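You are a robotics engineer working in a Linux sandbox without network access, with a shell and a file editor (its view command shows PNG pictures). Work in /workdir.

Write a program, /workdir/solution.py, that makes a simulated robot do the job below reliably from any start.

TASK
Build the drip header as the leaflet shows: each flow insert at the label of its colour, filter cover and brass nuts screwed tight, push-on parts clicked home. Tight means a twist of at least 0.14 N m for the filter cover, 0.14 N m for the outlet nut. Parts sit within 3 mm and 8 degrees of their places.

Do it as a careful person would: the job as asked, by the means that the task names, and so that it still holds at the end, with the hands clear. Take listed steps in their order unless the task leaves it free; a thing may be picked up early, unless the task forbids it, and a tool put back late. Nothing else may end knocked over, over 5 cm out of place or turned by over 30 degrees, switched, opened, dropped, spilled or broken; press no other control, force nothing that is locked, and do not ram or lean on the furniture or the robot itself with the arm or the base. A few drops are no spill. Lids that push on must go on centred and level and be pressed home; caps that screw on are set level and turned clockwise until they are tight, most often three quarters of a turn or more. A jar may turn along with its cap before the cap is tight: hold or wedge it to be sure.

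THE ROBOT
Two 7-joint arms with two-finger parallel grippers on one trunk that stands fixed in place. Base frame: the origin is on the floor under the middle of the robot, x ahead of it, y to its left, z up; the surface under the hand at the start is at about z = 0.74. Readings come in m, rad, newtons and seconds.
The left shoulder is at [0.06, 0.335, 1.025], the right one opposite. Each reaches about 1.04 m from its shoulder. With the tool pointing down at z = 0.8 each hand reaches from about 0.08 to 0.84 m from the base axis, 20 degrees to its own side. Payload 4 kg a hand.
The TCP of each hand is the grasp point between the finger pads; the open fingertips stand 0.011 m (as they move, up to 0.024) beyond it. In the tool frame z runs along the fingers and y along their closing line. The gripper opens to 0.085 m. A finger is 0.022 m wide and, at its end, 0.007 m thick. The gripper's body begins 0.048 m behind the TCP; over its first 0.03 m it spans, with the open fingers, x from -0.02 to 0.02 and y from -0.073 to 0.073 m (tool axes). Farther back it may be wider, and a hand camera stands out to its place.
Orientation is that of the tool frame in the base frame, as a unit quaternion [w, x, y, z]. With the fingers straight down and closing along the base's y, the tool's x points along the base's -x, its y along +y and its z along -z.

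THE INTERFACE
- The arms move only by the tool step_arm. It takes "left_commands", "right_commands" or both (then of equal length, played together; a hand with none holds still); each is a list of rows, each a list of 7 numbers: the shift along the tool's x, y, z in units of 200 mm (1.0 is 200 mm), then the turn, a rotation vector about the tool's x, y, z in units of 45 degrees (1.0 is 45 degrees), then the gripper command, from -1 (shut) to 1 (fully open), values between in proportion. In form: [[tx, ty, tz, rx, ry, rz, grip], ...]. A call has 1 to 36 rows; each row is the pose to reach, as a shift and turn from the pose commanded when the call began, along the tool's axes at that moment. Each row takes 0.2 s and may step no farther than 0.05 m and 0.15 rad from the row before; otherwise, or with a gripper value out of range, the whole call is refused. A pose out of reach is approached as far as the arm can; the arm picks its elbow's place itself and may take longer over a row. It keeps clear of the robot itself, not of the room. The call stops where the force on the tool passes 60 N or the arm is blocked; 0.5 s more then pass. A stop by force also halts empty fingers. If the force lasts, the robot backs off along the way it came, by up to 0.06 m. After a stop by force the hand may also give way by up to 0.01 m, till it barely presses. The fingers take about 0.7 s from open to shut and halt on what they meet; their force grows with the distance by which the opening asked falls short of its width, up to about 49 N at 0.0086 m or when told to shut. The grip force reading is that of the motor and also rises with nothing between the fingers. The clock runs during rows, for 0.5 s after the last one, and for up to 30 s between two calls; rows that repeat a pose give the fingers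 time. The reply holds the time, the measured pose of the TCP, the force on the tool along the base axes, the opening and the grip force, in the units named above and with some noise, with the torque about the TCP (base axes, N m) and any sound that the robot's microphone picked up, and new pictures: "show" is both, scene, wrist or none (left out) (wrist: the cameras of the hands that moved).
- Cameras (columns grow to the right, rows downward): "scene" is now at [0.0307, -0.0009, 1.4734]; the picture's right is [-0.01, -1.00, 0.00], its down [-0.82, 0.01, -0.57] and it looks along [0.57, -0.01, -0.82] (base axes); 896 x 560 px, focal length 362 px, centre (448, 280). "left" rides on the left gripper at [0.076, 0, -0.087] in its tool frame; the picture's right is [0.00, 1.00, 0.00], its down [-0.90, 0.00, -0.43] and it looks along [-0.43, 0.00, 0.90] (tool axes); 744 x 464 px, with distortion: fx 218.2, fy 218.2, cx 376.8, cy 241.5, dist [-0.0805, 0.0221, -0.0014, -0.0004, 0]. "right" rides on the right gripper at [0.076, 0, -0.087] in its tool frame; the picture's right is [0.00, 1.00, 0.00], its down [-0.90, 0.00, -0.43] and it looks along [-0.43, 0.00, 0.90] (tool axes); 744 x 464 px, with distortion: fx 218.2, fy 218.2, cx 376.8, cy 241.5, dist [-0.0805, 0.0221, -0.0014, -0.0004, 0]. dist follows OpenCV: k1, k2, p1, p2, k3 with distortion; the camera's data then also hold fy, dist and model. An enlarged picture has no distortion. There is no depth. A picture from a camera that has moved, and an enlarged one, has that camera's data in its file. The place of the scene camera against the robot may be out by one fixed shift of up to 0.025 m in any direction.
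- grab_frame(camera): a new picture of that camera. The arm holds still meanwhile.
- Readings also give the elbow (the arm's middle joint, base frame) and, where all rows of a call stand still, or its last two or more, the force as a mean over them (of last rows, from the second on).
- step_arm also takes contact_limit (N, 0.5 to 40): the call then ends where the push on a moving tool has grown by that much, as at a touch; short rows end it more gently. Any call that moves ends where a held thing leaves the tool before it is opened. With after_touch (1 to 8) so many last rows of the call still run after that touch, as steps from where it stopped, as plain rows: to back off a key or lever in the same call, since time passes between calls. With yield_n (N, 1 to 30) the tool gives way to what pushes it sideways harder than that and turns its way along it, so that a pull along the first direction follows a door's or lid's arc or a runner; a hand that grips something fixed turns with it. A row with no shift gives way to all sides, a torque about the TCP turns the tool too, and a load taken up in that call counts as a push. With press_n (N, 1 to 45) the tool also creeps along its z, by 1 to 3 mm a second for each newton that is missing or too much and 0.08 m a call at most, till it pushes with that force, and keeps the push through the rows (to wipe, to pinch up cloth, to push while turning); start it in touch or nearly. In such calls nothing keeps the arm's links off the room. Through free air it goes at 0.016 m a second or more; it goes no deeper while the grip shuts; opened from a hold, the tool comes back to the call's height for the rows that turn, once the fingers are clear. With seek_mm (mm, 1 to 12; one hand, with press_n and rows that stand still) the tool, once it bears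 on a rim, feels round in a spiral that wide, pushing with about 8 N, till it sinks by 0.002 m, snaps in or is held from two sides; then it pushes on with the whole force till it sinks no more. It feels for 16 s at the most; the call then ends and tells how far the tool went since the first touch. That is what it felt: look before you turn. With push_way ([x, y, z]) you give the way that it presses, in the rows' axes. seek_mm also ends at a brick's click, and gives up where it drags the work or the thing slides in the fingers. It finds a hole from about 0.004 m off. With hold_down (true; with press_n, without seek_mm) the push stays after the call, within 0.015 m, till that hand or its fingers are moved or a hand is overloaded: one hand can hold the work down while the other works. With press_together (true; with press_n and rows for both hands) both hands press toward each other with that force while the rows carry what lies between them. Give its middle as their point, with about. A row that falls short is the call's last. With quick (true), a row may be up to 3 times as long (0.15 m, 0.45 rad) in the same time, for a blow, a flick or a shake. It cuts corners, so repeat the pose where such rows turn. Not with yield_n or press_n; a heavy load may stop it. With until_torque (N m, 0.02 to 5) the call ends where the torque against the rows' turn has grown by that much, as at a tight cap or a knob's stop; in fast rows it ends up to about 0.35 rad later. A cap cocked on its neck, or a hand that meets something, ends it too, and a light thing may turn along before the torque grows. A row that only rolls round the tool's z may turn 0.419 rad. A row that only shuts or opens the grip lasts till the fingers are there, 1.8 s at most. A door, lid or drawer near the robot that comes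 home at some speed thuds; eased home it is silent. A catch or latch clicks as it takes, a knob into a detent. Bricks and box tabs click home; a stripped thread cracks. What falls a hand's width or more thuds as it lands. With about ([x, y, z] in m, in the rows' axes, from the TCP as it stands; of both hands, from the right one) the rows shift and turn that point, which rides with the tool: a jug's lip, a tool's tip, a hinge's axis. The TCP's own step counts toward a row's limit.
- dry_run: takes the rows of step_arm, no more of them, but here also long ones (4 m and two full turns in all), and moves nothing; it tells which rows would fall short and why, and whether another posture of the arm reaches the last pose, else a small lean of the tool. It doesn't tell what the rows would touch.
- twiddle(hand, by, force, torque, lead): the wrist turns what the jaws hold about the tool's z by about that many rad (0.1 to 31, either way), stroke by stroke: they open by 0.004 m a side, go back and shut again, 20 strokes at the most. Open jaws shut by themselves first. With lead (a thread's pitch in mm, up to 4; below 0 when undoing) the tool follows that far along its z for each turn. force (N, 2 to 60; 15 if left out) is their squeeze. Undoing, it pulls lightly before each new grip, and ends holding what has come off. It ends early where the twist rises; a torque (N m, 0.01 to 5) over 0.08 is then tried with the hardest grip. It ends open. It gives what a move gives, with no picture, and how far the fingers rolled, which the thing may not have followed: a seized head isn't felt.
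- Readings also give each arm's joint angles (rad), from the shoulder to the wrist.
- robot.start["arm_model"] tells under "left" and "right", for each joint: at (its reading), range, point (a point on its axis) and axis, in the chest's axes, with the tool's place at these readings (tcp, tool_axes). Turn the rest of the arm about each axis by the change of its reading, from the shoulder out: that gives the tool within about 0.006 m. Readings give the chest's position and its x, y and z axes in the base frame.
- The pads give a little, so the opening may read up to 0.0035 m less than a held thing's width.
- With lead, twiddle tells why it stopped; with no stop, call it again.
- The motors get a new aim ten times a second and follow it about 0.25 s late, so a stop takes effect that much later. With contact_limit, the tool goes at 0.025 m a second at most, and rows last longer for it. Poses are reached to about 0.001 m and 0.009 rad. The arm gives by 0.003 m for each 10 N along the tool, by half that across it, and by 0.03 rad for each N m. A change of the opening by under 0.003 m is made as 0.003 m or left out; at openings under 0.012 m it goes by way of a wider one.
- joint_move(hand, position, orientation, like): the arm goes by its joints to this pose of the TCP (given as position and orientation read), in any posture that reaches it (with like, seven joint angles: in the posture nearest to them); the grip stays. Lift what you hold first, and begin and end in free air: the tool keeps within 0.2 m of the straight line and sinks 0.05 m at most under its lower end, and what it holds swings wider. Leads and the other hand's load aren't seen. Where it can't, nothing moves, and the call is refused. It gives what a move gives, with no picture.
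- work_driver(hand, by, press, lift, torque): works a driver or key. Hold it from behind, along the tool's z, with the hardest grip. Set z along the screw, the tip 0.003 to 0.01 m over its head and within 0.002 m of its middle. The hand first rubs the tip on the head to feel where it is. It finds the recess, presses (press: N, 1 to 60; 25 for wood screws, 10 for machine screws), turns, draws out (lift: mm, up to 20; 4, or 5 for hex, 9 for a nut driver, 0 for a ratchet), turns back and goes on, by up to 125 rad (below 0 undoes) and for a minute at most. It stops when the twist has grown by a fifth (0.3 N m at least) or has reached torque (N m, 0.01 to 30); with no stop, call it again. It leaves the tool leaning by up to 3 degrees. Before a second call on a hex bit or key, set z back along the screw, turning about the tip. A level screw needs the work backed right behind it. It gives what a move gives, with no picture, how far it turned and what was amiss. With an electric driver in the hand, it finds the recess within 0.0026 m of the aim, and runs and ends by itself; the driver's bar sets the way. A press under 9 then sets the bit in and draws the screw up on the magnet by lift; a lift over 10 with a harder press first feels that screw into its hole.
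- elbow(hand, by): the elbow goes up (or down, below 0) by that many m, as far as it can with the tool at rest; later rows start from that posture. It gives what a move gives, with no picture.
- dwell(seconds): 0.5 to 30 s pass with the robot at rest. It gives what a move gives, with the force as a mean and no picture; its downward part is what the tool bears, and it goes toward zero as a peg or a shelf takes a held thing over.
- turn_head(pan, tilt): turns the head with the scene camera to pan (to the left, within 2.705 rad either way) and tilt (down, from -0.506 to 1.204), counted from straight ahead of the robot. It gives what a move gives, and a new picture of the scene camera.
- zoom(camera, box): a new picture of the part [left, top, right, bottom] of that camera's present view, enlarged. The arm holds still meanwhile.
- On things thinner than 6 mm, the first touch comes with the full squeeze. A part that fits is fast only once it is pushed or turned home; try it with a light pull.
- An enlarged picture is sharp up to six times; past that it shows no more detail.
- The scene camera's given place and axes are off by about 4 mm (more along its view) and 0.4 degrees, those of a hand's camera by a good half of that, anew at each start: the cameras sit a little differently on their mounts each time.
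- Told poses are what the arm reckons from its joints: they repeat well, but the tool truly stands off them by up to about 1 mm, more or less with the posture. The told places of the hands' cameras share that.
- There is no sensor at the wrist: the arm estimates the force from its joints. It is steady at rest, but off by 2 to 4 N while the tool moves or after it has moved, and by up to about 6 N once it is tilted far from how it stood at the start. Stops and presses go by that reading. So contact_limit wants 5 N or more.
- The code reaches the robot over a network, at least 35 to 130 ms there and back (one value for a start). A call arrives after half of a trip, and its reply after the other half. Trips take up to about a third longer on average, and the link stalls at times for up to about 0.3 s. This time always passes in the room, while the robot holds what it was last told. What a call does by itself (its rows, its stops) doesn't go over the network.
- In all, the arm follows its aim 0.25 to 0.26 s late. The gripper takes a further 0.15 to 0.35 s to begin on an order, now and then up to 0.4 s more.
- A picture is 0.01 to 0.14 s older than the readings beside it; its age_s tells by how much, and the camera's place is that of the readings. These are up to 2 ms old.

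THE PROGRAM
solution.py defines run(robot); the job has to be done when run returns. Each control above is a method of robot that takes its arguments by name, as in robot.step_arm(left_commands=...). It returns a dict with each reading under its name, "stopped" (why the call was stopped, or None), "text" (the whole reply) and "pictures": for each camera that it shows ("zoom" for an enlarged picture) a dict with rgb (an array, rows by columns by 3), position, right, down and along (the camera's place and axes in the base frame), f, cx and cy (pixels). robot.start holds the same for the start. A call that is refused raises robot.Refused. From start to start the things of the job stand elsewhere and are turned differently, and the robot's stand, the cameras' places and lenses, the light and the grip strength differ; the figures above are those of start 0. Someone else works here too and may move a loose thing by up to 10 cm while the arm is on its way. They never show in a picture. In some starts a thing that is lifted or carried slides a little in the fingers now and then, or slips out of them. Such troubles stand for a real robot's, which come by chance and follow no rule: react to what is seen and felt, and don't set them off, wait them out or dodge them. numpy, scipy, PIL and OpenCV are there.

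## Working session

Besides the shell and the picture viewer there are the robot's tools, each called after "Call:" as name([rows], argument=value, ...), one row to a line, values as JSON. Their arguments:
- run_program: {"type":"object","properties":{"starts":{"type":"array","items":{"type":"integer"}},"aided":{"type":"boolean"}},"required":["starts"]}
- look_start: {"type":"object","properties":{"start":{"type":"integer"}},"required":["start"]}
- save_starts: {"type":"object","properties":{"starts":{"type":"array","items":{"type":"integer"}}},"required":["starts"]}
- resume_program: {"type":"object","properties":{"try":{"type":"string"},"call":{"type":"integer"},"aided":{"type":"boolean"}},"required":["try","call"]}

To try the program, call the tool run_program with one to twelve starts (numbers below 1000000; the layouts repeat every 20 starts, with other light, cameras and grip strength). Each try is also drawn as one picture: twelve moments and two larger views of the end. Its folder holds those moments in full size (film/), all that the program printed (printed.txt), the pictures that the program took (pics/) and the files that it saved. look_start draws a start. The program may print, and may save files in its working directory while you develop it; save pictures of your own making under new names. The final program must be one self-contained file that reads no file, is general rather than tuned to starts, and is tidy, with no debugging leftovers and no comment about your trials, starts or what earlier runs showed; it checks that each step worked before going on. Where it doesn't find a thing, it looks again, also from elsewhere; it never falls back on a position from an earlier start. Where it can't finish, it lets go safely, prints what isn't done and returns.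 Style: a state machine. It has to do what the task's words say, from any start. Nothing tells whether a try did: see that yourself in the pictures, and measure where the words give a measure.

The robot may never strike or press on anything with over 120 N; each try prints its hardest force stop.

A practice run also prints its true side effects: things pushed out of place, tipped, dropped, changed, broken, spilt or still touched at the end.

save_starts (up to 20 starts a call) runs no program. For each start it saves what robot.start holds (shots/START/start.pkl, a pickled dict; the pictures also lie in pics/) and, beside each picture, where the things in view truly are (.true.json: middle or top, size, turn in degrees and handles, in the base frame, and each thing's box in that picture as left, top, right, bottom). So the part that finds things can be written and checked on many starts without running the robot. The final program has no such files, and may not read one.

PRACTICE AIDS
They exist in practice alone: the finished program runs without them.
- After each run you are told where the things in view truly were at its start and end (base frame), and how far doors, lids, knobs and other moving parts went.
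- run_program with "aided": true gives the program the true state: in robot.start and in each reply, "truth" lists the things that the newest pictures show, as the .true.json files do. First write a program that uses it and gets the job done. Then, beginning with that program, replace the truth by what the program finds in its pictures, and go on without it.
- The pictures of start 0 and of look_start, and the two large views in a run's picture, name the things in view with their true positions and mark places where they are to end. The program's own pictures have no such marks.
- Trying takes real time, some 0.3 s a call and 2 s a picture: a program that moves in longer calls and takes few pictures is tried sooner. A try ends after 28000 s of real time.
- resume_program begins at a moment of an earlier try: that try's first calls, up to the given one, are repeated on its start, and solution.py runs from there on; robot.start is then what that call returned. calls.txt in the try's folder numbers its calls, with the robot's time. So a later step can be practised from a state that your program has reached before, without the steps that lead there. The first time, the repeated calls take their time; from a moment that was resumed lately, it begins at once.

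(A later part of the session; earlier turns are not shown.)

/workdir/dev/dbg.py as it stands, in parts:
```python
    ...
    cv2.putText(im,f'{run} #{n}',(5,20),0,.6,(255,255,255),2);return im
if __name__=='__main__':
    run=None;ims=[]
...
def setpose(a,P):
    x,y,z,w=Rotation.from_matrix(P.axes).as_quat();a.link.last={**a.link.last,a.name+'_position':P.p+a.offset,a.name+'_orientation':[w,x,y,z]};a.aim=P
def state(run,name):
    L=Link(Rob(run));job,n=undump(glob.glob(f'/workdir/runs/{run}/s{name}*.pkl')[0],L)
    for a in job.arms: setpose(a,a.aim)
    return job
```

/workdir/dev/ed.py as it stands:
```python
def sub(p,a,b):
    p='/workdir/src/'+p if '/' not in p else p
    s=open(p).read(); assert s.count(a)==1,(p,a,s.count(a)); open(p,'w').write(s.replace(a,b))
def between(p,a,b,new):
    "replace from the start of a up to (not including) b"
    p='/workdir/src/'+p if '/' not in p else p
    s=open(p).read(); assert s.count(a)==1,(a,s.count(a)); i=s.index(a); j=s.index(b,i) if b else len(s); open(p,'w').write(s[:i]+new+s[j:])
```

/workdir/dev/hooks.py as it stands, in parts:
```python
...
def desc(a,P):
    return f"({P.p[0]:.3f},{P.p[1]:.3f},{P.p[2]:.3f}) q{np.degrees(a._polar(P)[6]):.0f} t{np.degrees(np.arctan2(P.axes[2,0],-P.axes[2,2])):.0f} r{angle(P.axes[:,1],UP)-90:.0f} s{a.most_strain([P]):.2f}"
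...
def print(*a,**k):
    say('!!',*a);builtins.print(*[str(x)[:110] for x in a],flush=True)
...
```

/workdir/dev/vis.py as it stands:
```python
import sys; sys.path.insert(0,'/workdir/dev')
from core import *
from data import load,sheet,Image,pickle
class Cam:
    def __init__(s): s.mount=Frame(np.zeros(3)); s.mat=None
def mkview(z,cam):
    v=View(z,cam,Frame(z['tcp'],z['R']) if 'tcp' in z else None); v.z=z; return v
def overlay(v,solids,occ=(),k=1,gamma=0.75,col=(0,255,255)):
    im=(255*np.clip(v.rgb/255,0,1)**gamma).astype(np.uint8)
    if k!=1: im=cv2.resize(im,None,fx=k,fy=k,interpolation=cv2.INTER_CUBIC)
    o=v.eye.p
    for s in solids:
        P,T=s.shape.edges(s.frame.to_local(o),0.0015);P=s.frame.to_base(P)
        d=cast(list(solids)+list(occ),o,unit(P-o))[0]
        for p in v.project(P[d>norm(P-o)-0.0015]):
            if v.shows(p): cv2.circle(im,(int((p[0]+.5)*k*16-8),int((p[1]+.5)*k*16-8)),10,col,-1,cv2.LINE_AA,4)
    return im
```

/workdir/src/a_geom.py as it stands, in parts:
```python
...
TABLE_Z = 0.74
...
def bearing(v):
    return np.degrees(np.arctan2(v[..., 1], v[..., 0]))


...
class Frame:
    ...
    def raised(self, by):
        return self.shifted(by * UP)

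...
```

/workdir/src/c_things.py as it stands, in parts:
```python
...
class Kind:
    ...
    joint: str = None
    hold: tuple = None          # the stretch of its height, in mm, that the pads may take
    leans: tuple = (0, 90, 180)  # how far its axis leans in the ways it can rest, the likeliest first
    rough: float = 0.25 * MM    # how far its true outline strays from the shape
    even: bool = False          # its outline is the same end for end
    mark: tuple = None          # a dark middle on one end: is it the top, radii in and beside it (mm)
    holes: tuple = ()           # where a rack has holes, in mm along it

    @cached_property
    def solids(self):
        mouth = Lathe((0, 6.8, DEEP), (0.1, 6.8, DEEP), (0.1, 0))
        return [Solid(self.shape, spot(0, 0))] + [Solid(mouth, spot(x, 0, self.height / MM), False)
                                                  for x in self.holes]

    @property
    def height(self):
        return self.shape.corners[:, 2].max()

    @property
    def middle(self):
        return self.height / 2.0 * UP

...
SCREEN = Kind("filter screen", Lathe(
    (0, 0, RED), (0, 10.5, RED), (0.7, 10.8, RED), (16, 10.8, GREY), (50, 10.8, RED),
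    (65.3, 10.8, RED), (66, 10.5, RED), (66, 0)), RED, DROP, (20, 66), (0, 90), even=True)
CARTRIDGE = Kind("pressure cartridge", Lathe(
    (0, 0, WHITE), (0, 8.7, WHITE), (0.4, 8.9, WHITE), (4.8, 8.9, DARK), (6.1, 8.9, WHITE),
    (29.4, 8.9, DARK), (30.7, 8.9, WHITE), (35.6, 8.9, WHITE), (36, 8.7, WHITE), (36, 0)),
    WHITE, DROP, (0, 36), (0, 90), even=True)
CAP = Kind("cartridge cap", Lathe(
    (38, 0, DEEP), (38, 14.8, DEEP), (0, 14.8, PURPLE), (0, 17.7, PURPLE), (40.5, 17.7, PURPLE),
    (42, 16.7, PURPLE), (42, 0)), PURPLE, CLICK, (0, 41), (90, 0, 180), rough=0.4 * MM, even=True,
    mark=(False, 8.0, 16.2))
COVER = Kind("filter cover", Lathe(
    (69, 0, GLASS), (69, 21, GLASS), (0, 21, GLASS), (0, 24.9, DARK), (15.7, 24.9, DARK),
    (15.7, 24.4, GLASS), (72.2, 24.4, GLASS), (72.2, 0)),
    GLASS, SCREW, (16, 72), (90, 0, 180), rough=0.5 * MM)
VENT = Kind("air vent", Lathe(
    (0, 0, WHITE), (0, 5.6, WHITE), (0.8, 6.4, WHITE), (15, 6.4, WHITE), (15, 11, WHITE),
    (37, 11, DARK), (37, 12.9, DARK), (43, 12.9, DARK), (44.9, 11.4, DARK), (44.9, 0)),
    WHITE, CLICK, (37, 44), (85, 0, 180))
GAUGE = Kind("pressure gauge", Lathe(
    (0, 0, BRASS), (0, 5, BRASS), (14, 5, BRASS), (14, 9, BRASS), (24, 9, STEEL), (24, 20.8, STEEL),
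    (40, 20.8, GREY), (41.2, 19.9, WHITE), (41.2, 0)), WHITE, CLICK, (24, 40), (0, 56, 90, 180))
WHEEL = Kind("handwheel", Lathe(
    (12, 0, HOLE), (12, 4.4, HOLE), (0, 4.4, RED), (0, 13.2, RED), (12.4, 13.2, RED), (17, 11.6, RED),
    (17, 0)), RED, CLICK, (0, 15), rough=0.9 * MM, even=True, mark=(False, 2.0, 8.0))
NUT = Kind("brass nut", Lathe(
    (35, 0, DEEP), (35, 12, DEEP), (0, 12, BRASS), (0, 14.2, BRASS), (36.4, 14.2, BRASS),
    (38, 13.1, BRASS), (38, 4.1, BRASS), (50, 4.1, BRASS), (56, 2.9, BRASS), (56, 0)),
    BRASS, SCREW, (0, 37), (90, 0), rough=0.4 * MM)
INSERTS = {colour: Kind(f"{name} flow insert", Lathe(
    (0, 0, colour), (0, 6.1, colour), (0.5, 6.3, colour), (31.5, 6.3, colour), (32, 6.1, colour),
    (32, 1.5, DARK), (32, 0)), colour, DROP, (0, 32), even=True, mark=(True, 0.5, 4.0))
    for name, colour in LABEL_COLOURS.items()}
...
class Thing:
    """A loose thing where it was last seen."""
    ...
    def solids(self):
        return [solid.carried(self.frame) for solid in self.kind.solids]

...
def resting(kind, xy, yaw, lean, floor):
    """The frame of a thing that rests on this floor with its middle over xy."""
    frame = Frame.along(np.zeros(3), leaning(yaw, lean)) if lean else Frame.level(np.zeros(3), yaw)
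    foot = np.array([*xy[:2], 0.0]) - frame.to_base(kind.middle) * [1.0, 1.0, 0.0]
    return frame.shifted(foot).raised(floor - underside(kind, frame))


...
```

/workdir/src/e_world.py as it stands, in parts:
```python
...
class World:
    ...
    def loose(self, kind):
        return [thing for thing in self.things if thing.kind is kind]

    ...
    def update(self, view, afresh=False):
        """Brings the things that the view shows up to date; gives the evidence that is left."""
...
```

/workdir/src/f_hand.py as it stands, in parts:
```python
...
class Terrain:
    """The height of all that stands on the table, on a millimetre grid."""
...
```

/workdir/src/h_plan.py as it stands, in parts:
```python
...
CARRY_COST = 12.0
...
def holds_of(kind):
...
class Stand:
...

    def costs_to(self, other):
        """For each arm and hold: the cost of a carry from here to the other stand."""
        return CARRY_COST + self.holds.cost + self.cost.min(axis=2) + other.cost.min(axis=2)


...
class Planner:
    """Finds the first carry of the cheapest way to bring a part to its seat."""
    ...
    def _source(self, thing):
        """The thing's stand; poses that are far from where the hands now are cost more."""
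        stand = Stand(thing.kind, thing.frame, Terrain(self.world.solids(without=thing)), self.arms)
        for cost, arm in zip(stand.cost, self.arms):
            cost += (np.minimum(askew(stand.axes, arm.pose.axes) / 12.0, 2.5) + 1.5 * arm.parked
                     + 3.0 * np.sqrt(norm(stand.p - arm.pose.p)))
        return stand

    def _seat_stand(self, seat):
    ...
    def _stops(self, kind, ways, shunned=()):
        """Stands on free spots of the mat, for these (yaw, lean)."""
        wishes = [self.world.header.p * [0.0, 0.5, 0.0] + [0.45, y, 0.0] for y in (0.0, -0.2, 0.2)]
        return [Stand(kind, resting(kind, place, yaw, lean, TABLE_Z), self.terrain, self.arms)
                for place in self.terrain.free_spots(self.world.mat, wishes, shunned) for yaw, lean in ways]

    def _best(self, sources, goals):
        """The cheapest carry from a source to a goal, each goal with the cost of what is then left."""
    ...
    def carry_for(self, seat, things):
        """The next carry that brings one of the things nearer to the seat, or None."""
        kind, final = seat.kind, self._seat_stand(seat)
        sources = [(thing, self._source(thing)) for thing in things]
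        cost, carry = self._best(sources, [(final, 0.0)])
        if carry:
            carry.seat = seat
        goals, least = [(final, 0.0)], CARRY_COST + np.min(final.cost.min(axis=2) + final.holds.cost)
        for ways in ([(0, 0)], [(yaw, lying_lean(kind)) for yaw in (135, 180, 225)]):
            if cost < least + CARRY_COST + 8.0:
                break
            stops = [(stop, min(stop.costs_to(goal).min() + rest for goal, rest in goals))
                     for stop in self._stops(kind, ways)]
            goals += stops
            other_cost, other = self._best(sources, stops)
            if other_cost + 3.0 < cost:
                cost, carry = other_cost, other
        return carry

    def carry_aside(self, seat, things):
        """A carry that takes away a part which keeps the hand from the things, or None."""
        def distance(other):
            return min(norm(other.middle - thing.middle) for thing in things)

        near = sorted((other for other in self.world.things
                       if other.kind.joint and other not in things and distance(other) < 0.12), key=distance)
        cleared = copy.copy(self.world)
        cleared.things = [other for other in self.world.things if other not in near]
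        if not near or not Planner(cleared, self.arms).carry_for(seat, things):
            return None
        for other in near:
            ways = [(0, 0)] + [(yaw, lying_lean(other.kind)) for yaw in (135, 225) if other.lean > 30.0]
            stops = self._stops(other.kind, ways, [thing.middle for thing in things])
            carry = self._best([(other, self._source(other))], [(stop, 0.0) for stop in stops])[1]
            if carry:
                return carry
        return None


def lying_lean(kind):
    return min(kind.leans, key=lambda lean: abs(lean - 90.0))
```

```bash
cd /workdir/dev && export OMP_NUM_THREADS=1 OPENBLAS_NUM_THREADS=1; python3 - <<'E'
from dbg import *
job=state('015_start5','0474_plan');W=job.world
P=Planner(W,job.arms);t=W.loose(WHEEL)[0]
H=holds_of(WHEEL);sl=np.degrees(np.arctan2(H.axes[:,0,2],-H.axes[:,2,2])).round()
def tab(S,name):
    c=S.cost.min(axis=2)
    print(name,[f'{"LR"[a]}{sl[k]:.0f}#{k}' for a,k in zip(*np.nonzero(np.isfinite(c))) if 45<=abs(sl[k])<=55 or abs(sl[k])>=130])
src=P._source(t);tab(src,'src');fin=P._seat_stand(job.seat)
for S in P._stops(WHEEL,[(135,90),(180,90),(225,90)]): tab(S,f'{S.frame.p} {S.frame.z}');print('   ',src.costs_to(S).min(),S.costs_to(fin).min())
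E
```

```text
src ['L-145#6', 'L-130#19', 'L-130#20', 'L145#362', 'R145#362']
[ 0.51 -0.04  0.75] [-0.71  0.71  0.  ] ['R-130#13', 'R-130#14', 'R-130#15', 'R-130#16', 'R-130#17', 'R-130#18', 'R-130#19', 'R-130#20', 'R-130#21', 'R-130#22', 'R-130#23', 'R-130#24', 'R-130#25', 'R-55#68', 'R-55#69', 'R-55#70', 'R-55#71', 'R-55#72', 'R-55#73', 'R-55#74', 'R-55#75', 'R-55#76', 'R-55#77', 'R-55#78', 'R-55#79', 'R-55#80', 'R55#288', 'R55#289', 'R55#290', 'R55#291', 'R55#292', 'R55#293', 'R55#294', 'R55#295', 'R55#296', 'R55#297', 'R55#298', 'R55#299', 'R55#300', 'R130#343', 'R130#344', 'R130#345', 'R130#346', 'R130#347', 'R130#348', 'R130#349', 'R130#350', 'R130#351', 'R130#352', 'R130#353', 'R130#354', 'R130#355']
    inf 35.05718770104956
[ 0.51 -0.03  0.75] [-1.  0.  0.] []
    inf inf
[ 0.51 -0.03  0.75] [-0.71 -0.71  0.  ] ['L130#343', 'L130#344', 'L130#345', 'L130#346', 'L130#347', 'L130#348', 'L130#349', 'L130#350', 'L130#351', 'L130#352', 'L130#353', 'L130#354', 'L130#355']
    inf inf
[ 0.47 -0.15  0.75] [-0.71  0.71  0.  ] ['R-130#13', 'R-130#14', 'R-130#15', 'R-130#16', 'R-130#17', 'R-130#18', 'R-130#19', 'R-130#20', 'R-130#21', 'R-130#22', 'R-130#23', 'R-130#24', 'R-130#25', 'R45#265', 'R45#266', 'R45#267', 'R45#272', 'R45#273', 'R45#274', 'R50#275', 'R50#276', 'R50#277', 'R50#278', 'R50#279', 'R50#280', 'R50#281', 'R50#282', 'R50#283', 'R50#284', 'R50#285', 'R50#286', 'R50#287', 'R55#288', 'R55#289', 'R55#290', 'R55#291', 'R55#292', 'R55#293', 'R55#294', 'R55#295', 'R55#296', 'R55#297', 'R55#298', 'R55#299', 'R55#300']
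    inf 31.73902416433202
[ 0.47 -0.14  0.75] [-1.  0.  0.] ['R-130#13', 'R-130#14', 'R-130#15', 'R-130#16', 'R-130#17', 'R-130#18', 'R-130#19', 'R-130#20', 'R-130#21', 'R-130#22', 'R-130#23', 'R-130#24', 'R-130#25']
    inf inf
[ 0.47 -0.14  0.75] [-0.71 -0.71  0.  ] ['L-130#13', 'L-130#14', 'L-130#15', 'L-130#16', 'L-130#17', 'L-130#18', 'L-130#19', 'L-130#20', 'L-130#21', 'L-130#22', 'L-130#23', 'L-130#24', 'L-130#25', 'L130#343', 'L130#344', 'L130#345', 'L130#346', 'L130#347', 'L130#348', 'L130#349', 'L130#350', 'L130#351', 'L130#352', 'L130#353', 'L130#354', 'L130#355', 'L145#356', 'L145#357', 'L145#358', 'L145#359', 'L145#360', 'L145#361', 'L145#362', 'L145#363', 'L145#364', 'L145#365', 'L145#366', 'L145#367', 'L145#368', 'R-130#13', 'R-130#14', 'R-130#15', 'R-130#16', 'R-130#17', 'R-130#18', 'R-130#19', 'R-130#20', 'R-130#21', 'R-130#22', 'R-130#23', 'R-130#24', 'R-130#25']
    30.03950877849954 inf
[0.42 0.23 0.75] [-0.71  0.71  0.  ] ['L-130#13', 'L-130#14', 'L-130#15', 'L-130#16', 'L-130#17', 'L-130#18', 'L-130#19', 'R-130#13', 'R-130#14', 'R-130#15', 'R-130#16', 'R-130#17', 'R-130#18', 'R-130#19', 'R130#343', 'R130#344', 'R130#345', 'R130#346', 'R130#347', 'R130#348', 'R130#349', 'R130#350', 'R130#351', 'R130#352', 'R130#353', 'R130#354', 'R130#355']
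    38.03084147187877 inf
[0.42 0.24 0.75] [-1.  0.  0.] ['L-130#13', 'L-130#14', 'L-130#15', 'L-130#16', 'L-130#17', 'L-130#18', 'L-130#19', 'L-130#20', 'L-130#21', 'L-130#22']
    30.03950877849954 inf
[0.42 0.25 0.75] [-0.71 -0.71  0.  ] ['L-130#13', 'L-130#14', 'L-130#15', 'L-130#16', 'L-130#17', 'L-130#18', 'L-130#21', 'L-130#22', 'L-130#23', 'L-130#24', 'L-130#25']
    inf inf
```

```bash
cd /workdir/dev && export OMP_NUM_THREADS=1 OPENBLAS_NUM_THREADS=1; python3 - <<'E'
from ed import *
between('h_plan.py','''        goals, least = [(final''','''    def carry_aside''','''        least = np.min(final.least + final.holds.cost)
        left = {final: 0.0}     # for each stand: the cost of the rest of the way
        for ways, carries in (([(0, 0)], 2), (lying(kind, 135, 180, 225), 2),
                              (lying(kind, 0, 45, 90, 112, 248, 270, 315), 4)):
            if cost < least + carries * (CARRY_COST + 4.0):
                break
            left.update({stop: np.inf for stop in self._stops(kind, ways)})
            stops = [stop for stop in left if stop is not final]
            for stop in stops * 3:
                left[stop] = min(stop.costs_to(goal).min() + rest for goal, rest in left.items())
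            other_cost, other = self._best(sources, [(stop, left[stop]) for stop in stops])
            if other_cost + 3.0 < cost:
                cost, carry = other_cost, other
        return carry

''')
sub('h_plan.py','''        return CARRY_COST + self.holds.cost + self.cost.min(axis=2) + other.cost.min(axis=2)
''','''        return CARRY_COST + self.holds.cost + self.least + other.least
''')
sub('h_plan.py','''    def costs_to(self''','''    @cached_property
    def least(self):
        """For each arm and hold: the cost at the best spin."""
        return self.cost.min(axis=2)

    def costs_to(self''')
between('h_plan.py','def lying_lean(kind):',None,'''def lying(kind, *yaws):
    """The ways (yaw, lean) for a part to lie on its side with its top toward these headings."""
    return [(yaw, min(kind.leans, key=lambda lean: abs(lean - 90.0))) for yaw in yaws]
''')
sub('h_plan.py','''            ways = [(0, 0)] + [(yaw, lying_lean(other.kind)) for yaw in (135, 225) if other.lean > 30.0]
''','''            ways = [(0, 0), *(lying(other.kind, 135, 225) if other.lean > 30.0 else ())]
''')
E
cat > chain.py <<'E'
from dbg import *
def chain(job,t,seat,V=0):
    W=job.world;out=''
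    for a in job.arms: setpose(a,a.rest_pose);a.parked=True
    for k in range(8):
        c=Planner(W,job.arms).carry_for(seat,[t])
        if not c: return out+' X'
        a=c.arm;t.frame=c.put@c.held;out+=' '+a.name[0]+('F' if c.seat else 'S' if t.lean<1 else 'L%.0f'%(bearing(t.frame.z)%360))
        if V: print(a.name,desc(a,c.take),desc(a,c.put))
        if c.seat: return out
        for b in job.arms: setpose(b,b.rest_pose);b.parked=True
        setpose(a,c.put.raised(.04));a.parked=False
    return out+' LOOP'
if __name__=='__main__':
  rng=np.random.default_rng(0)
  for run,st in (('015_start5','0474_plan'),('015_start4','0132_plan')):
    job=state(run,st);W=job.world
    for kind in (WHEEL,INSERTS[BLUE],VENT,GAUGE,CAP,COVER,CARTRIDGE,SCREEN,NUT):
        seat=next(s for s in W.seats[::-1] if s.kind is kind);k=W.seats.index(seat)
        for j,s in enumerate(W.seats): s.done=j<k
        res=[];t0=time.time()
        for lean in [l for l in kind.leans if l!=0]:
          for n in range(2):
            T=Terrain(W.solids())
            while True:
                p=np.array([rng.uniform(.33,.65),rng.uniform(-.35,.35),.74])
                if T.height(p,45)<.741: break
            t=Thing(kind,resting(kind,p,rng.uniform(0,360),lean,TABLE_Z));W.things.append(t)
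            res.append(f'[{lean} {p[0]:.2f},{p[1]:.2f}]'+chain(job,t,seat));W.things.remove(t)
        print(run[-1],kind.name,' |'.join(res),'%.0fs'%(time.time()-t0),flush=True)
E
timeout 570 python3 chain.py
```

```text
5 handwheel [90 0.34,-0.34] rF |[90 0.33,0.25] lF |[180 0.43,-0.05] lL225 lL135 rF |[180 0.37,0.12] rL135 rF 7s
5 blue flow insert [90 0.53,-0.08] rL45 lF |[90 0.44,-0.08] rF |[180 0.40,0.09] lL270 rF |[180 0.41,0.26] lL270 rF 13s
5 air vent [85 0.40,-0.31] rL135 rF |[85 0.39,-0.29] rL135 rF |[180 0.39,0.31] X |[180 0.36,0.09] X 10s
5 pressure gauge [56 0.49,-0.05] lF |[56 0.40,0.21] lF |[90 0.34,0.16] lL135 rF |[90 0.34,0.15] lF |[180 0.44,-0.05] rL112 lF |[180 0.41,0.27] rL135 rF 10s
5 cartridge cap [90 0.37,-0.15] rL135 rF |[90 0.51,-0.15] rF |[180 0.34,0.23] rL135 rF |[180 0.45,-0.29] rL135 rF 9s
5 filter cover [90 0.45,-0.05] rL135 rS lF |[90 0.43,-0.16] rS lF |[180 0.44,0.35] rL135 rS lF |[180 0.39,0.27] rL135 rS lF 23s
5 pressure cartridge [90 0.38,0.12] rL135 rF |[90 0.38,-0.07] rF 4s
5 filter screen [90 0.50,-0.29] rF |[90 0.52,-0.13] lF 3s
5 brass nut [90 0.39,-0.08] lS lF |[90 0.37,-0.30] rS rF 6s
4 handwheel [90 0.36,0.06] lF |[90 0.43,0.35] rF |[180 0.49,-0.05] lL225 lF |[180 0.36,0.15] rL135 rF 4s
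4 blue flow insert [90 0.45,-0.06] lL45 lF |[90 0.37,-0.07] rF |[180 0.37,0.14] rL135 rF |[180 0.47,0.34] rL135 rF 11s
4 air vent [85 0.48,-0.05] rF |[85 0.59,0.35] lF |[180 0.38,-0.08] X |[180 0.37,0.16] X 6s
4 pressure gauge [56 0.39,0.12] lF |[56 0.39,0.01] rF |[90 0.40,0.04] lF |[90 0.35,-0.18] rL135 rF |[180 0.46,0.34] rL135 rF |[180 0.38,0.06] lL225 lF 8s
4 cartridge cap [90 0.37,-0.13] rF |[90 0.41,-0.30] rF |[180 0.47,-0.07] lL225 lF |[180 0.44,0.01] rL135 rF 7s
4 filter cover [90 0.34,-0.21] rS lF |[90 0.36,-0.05] rL135 rS lF |[180 0.39,0.31] rL135 rS lF |[180 0.33,-0.12] lL225 lS lF 22s
4 pressure cartridge [90 0.39,0.06] lF |[90 0.56,0.34] lL225 lF 4s
4 filter screen [90 0.37,0.09] lL225 lF |[90 0.50,-0.03] rF 3s
4 brass nut [90 0.40,0.14] lS rF |[90 0.39,0.33] lL225 lS rF 7s
```

```bash
cd /workdir && ls && wc -l src/*.py && cat dev/mk.sh && cat dev/hooks.py
```

```text
dev
pics
runs
shots
solution.py
src
start0
   131 src/a_geom.py
   171 src/b_solids.py
   185 src/c_things.py
   284 src/d_view.py
   420 src/e_world.py
   104 src/f_hand.py
   237 src/g_arm.py
   192 src/h_plan.py
   551 src/i_job.py
  2275 total
#!/bin/bash
# usage: mk.sh [python dict of dev options | final]
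cd /workdir
cat src/[a-z]_*.py > solution.py
if [ "$1" != final ]; then echo "
OPT = ${1:-dict()}" >> solution.py; cat dev/hooks.py >> solution.py; fi
python3 -m pyflakes solution.py 2>/dev/null | head -20; python3 -c "import ast;ast.parse(open('/workdir/solution.py').read())"
# dev only: logging round the real program
import pickle,time,io,traceback,sys,os,json
np.set_printoptions(precision=2,suppress=True,linewidth=200)
KINDS={k.name:k for k in [SCREEN,CARTRIDGE,CAP,COVER,VENT,GAUGE,WHEEL,NUT,*INSERTS.values(),*RACKS]}
class Pk(pickle.Pickler):
    def persistent_id(s,o):
        if isinstance(o,Kind): return ('kind',o.name)
        if isinstance(o,Link): return ('link',)
        if isinstance(o,np.ndarray) and o.ndim==3 and o.shape[2]==3 and o.shape[0]>100 and o.dtype!=np.float64:
            return ('img',cv2.imencode('.png',np.clip(o*0.8+.5,0,255).astype(np.uint8))[1].tobytes())
        if type(o).__name__ in CLASSES and not isinstance(o,type): return None
        if isinstance(o,type) and o.__name__ in CLASSES: return ('cls',o.__name__)
CLASSES=['Frame','Lathe','Block','Solid','Seat','Thing','Camera','View','World','Arm','Carry','Job','State']
class Up(pickle.Unpickler):
    link=None
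    def persistent_load(s,p):
        if p[0]=='kind': return KINDS[p[1]]
        if p[0]=='link': return s.link
        if p[0]=='cls': return globals()[p[1]]
        return cv2.imdecode(np.frombuffer(p[1],np.uint8),1).astype(np.float32)/np.float32(0.8)
def dump(o,f):
    with open(f,'wb') as h: Pk(h).dump(o)
def undump(f,link=None):
    u=Up(open(f,'rb'));u.link=link;return u.load()
def light(job):
    import copy
    keep=[(t,t.seen_in) for t in job.world.things+([job.carry.thing] if job.carry else [])+([job.thing] if job.thing else [])]
    for t,v in keep:
        if v is not job.view: t.seen_in=None
    return keep
N=[0];CALLS=[0];TRUTH=[None];JOB=[None]
def desc(a,P):
    return f"({P.p[0]:.3f},{P.p[1]:.3f},{P.p[2]:.3f}) q{np.degrees(a._polar(P)[6]):.0f} t{np.degrees(np.arctan2(P.axes[2,0],-P.axes[2,2])):.0f} r{angle(P.axes[:,1],UP)-90:.0f} s{a.most_strain([P]):.2f}"
import builtins
def say(*a):
    with open('log.txt','a') as h: builtins.print(f"[{CALLS[0]} {JOB[0].link.last['t']:.0f}s]",*a,file=h)
def print(*a,**k):
    say('!!',*a);builtins.print(*[str(x)[:110] for x in a],flush=True)
def install(job):
    JOB[0]=job
    call=Link.call
    def logged(self,control,**k):
        CALLS[0]+=1;r=call(self,control,**k)
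        if r.get('truth'): TRUTH[0]=r['truth']
        if r.get('heard'): say('  heard',r['heard'])
        if 'out of reach' in r.get('text','') : say('  REACH',r['text'][-400:])
        return r
    Link.call=logged
    def save(tag,*o):
        N[0]+=1;keep=light(job);dump((job.world,TRUTH[0],*o),f'd{N[0]:03d}_{tag}.pkl');return N[0]
    def note(self,tag,*w):
        if tag=='held':
            v,t,s,f,slid,fits=w;T=self.carry.arm.pose;n=save('held',v,replace(t,seen_in=None),replace(s,seen_in=None),T,self.carry.arm.width)
            say(f'  held #{n}',(s.frame.p-t.frame.p)@np.column_stack([np.cross(T.axes[:,1],t.frame.z),T.axes[:,1],t.frame.z])/MM,'%.1fdeg f%.2f w%.1f'%(np.degrees(np.cross(t.frame.z,s.frame.z)@T.axes[:,1]),f,self.carry.arm.width/MM),'free dz %.1f f%.2f'%((fits[1][1].middle-t.middle)@t.frame.z/MM,fits[1][0]),'SLID' if slid else '')
        elif tag=='inspect':
            v,t,p,f=w;n=save('insp',v,replace(t,seen_in=None),p);say(f'  inspect #{n} dz %.1f f%.2f'%((t.frame.p[2]-p.p[2])/MM,f))
        else: say(' ',tag,*[round(float(x),2) if isinstance(x,(float,np.floating)) else x for x in w])
    Job.note=note
    upd=World.update
    def update(self,view,afresh=False):
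        n=save('upd',view,afresh);old=list(self.things);t0=time.time();e=upd(self,view,afresh)
        lost=[t.kind.name for t in old if all(norm(t.middle-u.middle)>.012 or u.kind is not t.kind for u in self.things)]
        new=[f'{t.kind.name}{(t.middle/MM).round()}l{t.lean:.0f}' for t in self.things if all(norm(t.middle-u.middle)>.012 or u.kind is not t.kind for u in old)]
        miss=self.wanted()-Counter(t.kind for t in self.things)
        say(f'  update #{n}',len(old),'->',len(self.things),*(['lost',lost] if lost else []),*(['new',new] if new and old else []),*(['missing',[k.name for k in miss]] if miss else []))
        return e
    World.update=update
    for st in State:
        def wrap_(name,f):
            def g(self):
                if name in('plan','grasp','insert','recover','screw','press','review'):
                    light(self);dump((self,name),f's{CALLS[0]:04d}_{name}.pkl')
                if name not in('plan','look','bring','release','insert','inspect','press','screw','grasp','set_down'): say(name.upper())
                if name=='grasp':
                    c=self.carry;say('GRASP',c.thing.kind.name,c.arm.name,'lean %.0f'%c.thing.lean,'' if c.thing.sure else 'UNSURE','looks',self.looks,desc(c.arm,c.take),'->',desc(c.arm,c.put),'seat' if c.seat else 'mat',c.stroke or '')
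                return f(self)
            return g
        setattr(Job,st.name.lower(),wrap_(st.name.lower(),getattr(Job,st.name.lower())))
def run(robot):
    t0=time.time()
    if OPT.get('resume'):
        link=Link(robot);link.robot=type('R',(),{'__getattr__':lambda s,k:getattr(robot,k)})()
        link.robot.start=pickle.load(open(os.path.dirname(OPT['resume'])+'/start.pkl','rb'));CALLS[0]=int(os.path.basename(OPT['resume'])[1:5])
        job,name=undump(OPT['resume'],link)
        first=getattr(State,name.upper());Job.set_up=lambda self:first
    else: job=Job(robot)
    pickle.dump(job.link.robot.start,open('start.pkl','wb'))
    if OPT.get('exp'): exec(open(OPT['exp']).read(),globals())
    install(job)
    if OPT.get('until'):
        plan=Job.plan
        Job.plan=lambda self: State.FINISH if sum(s.done for s in self.world.seats)>=OPT['until'] else plan(self)
    try: job.run()
    except Exception: say(traceback.format_exc());print('CRASH',traceback.format_exc()[-100:])
    print('END real %.0f cpu %.0f'%(time.time()-t0,time.process_time()),'troubles',sum(job.tries.values()))
```

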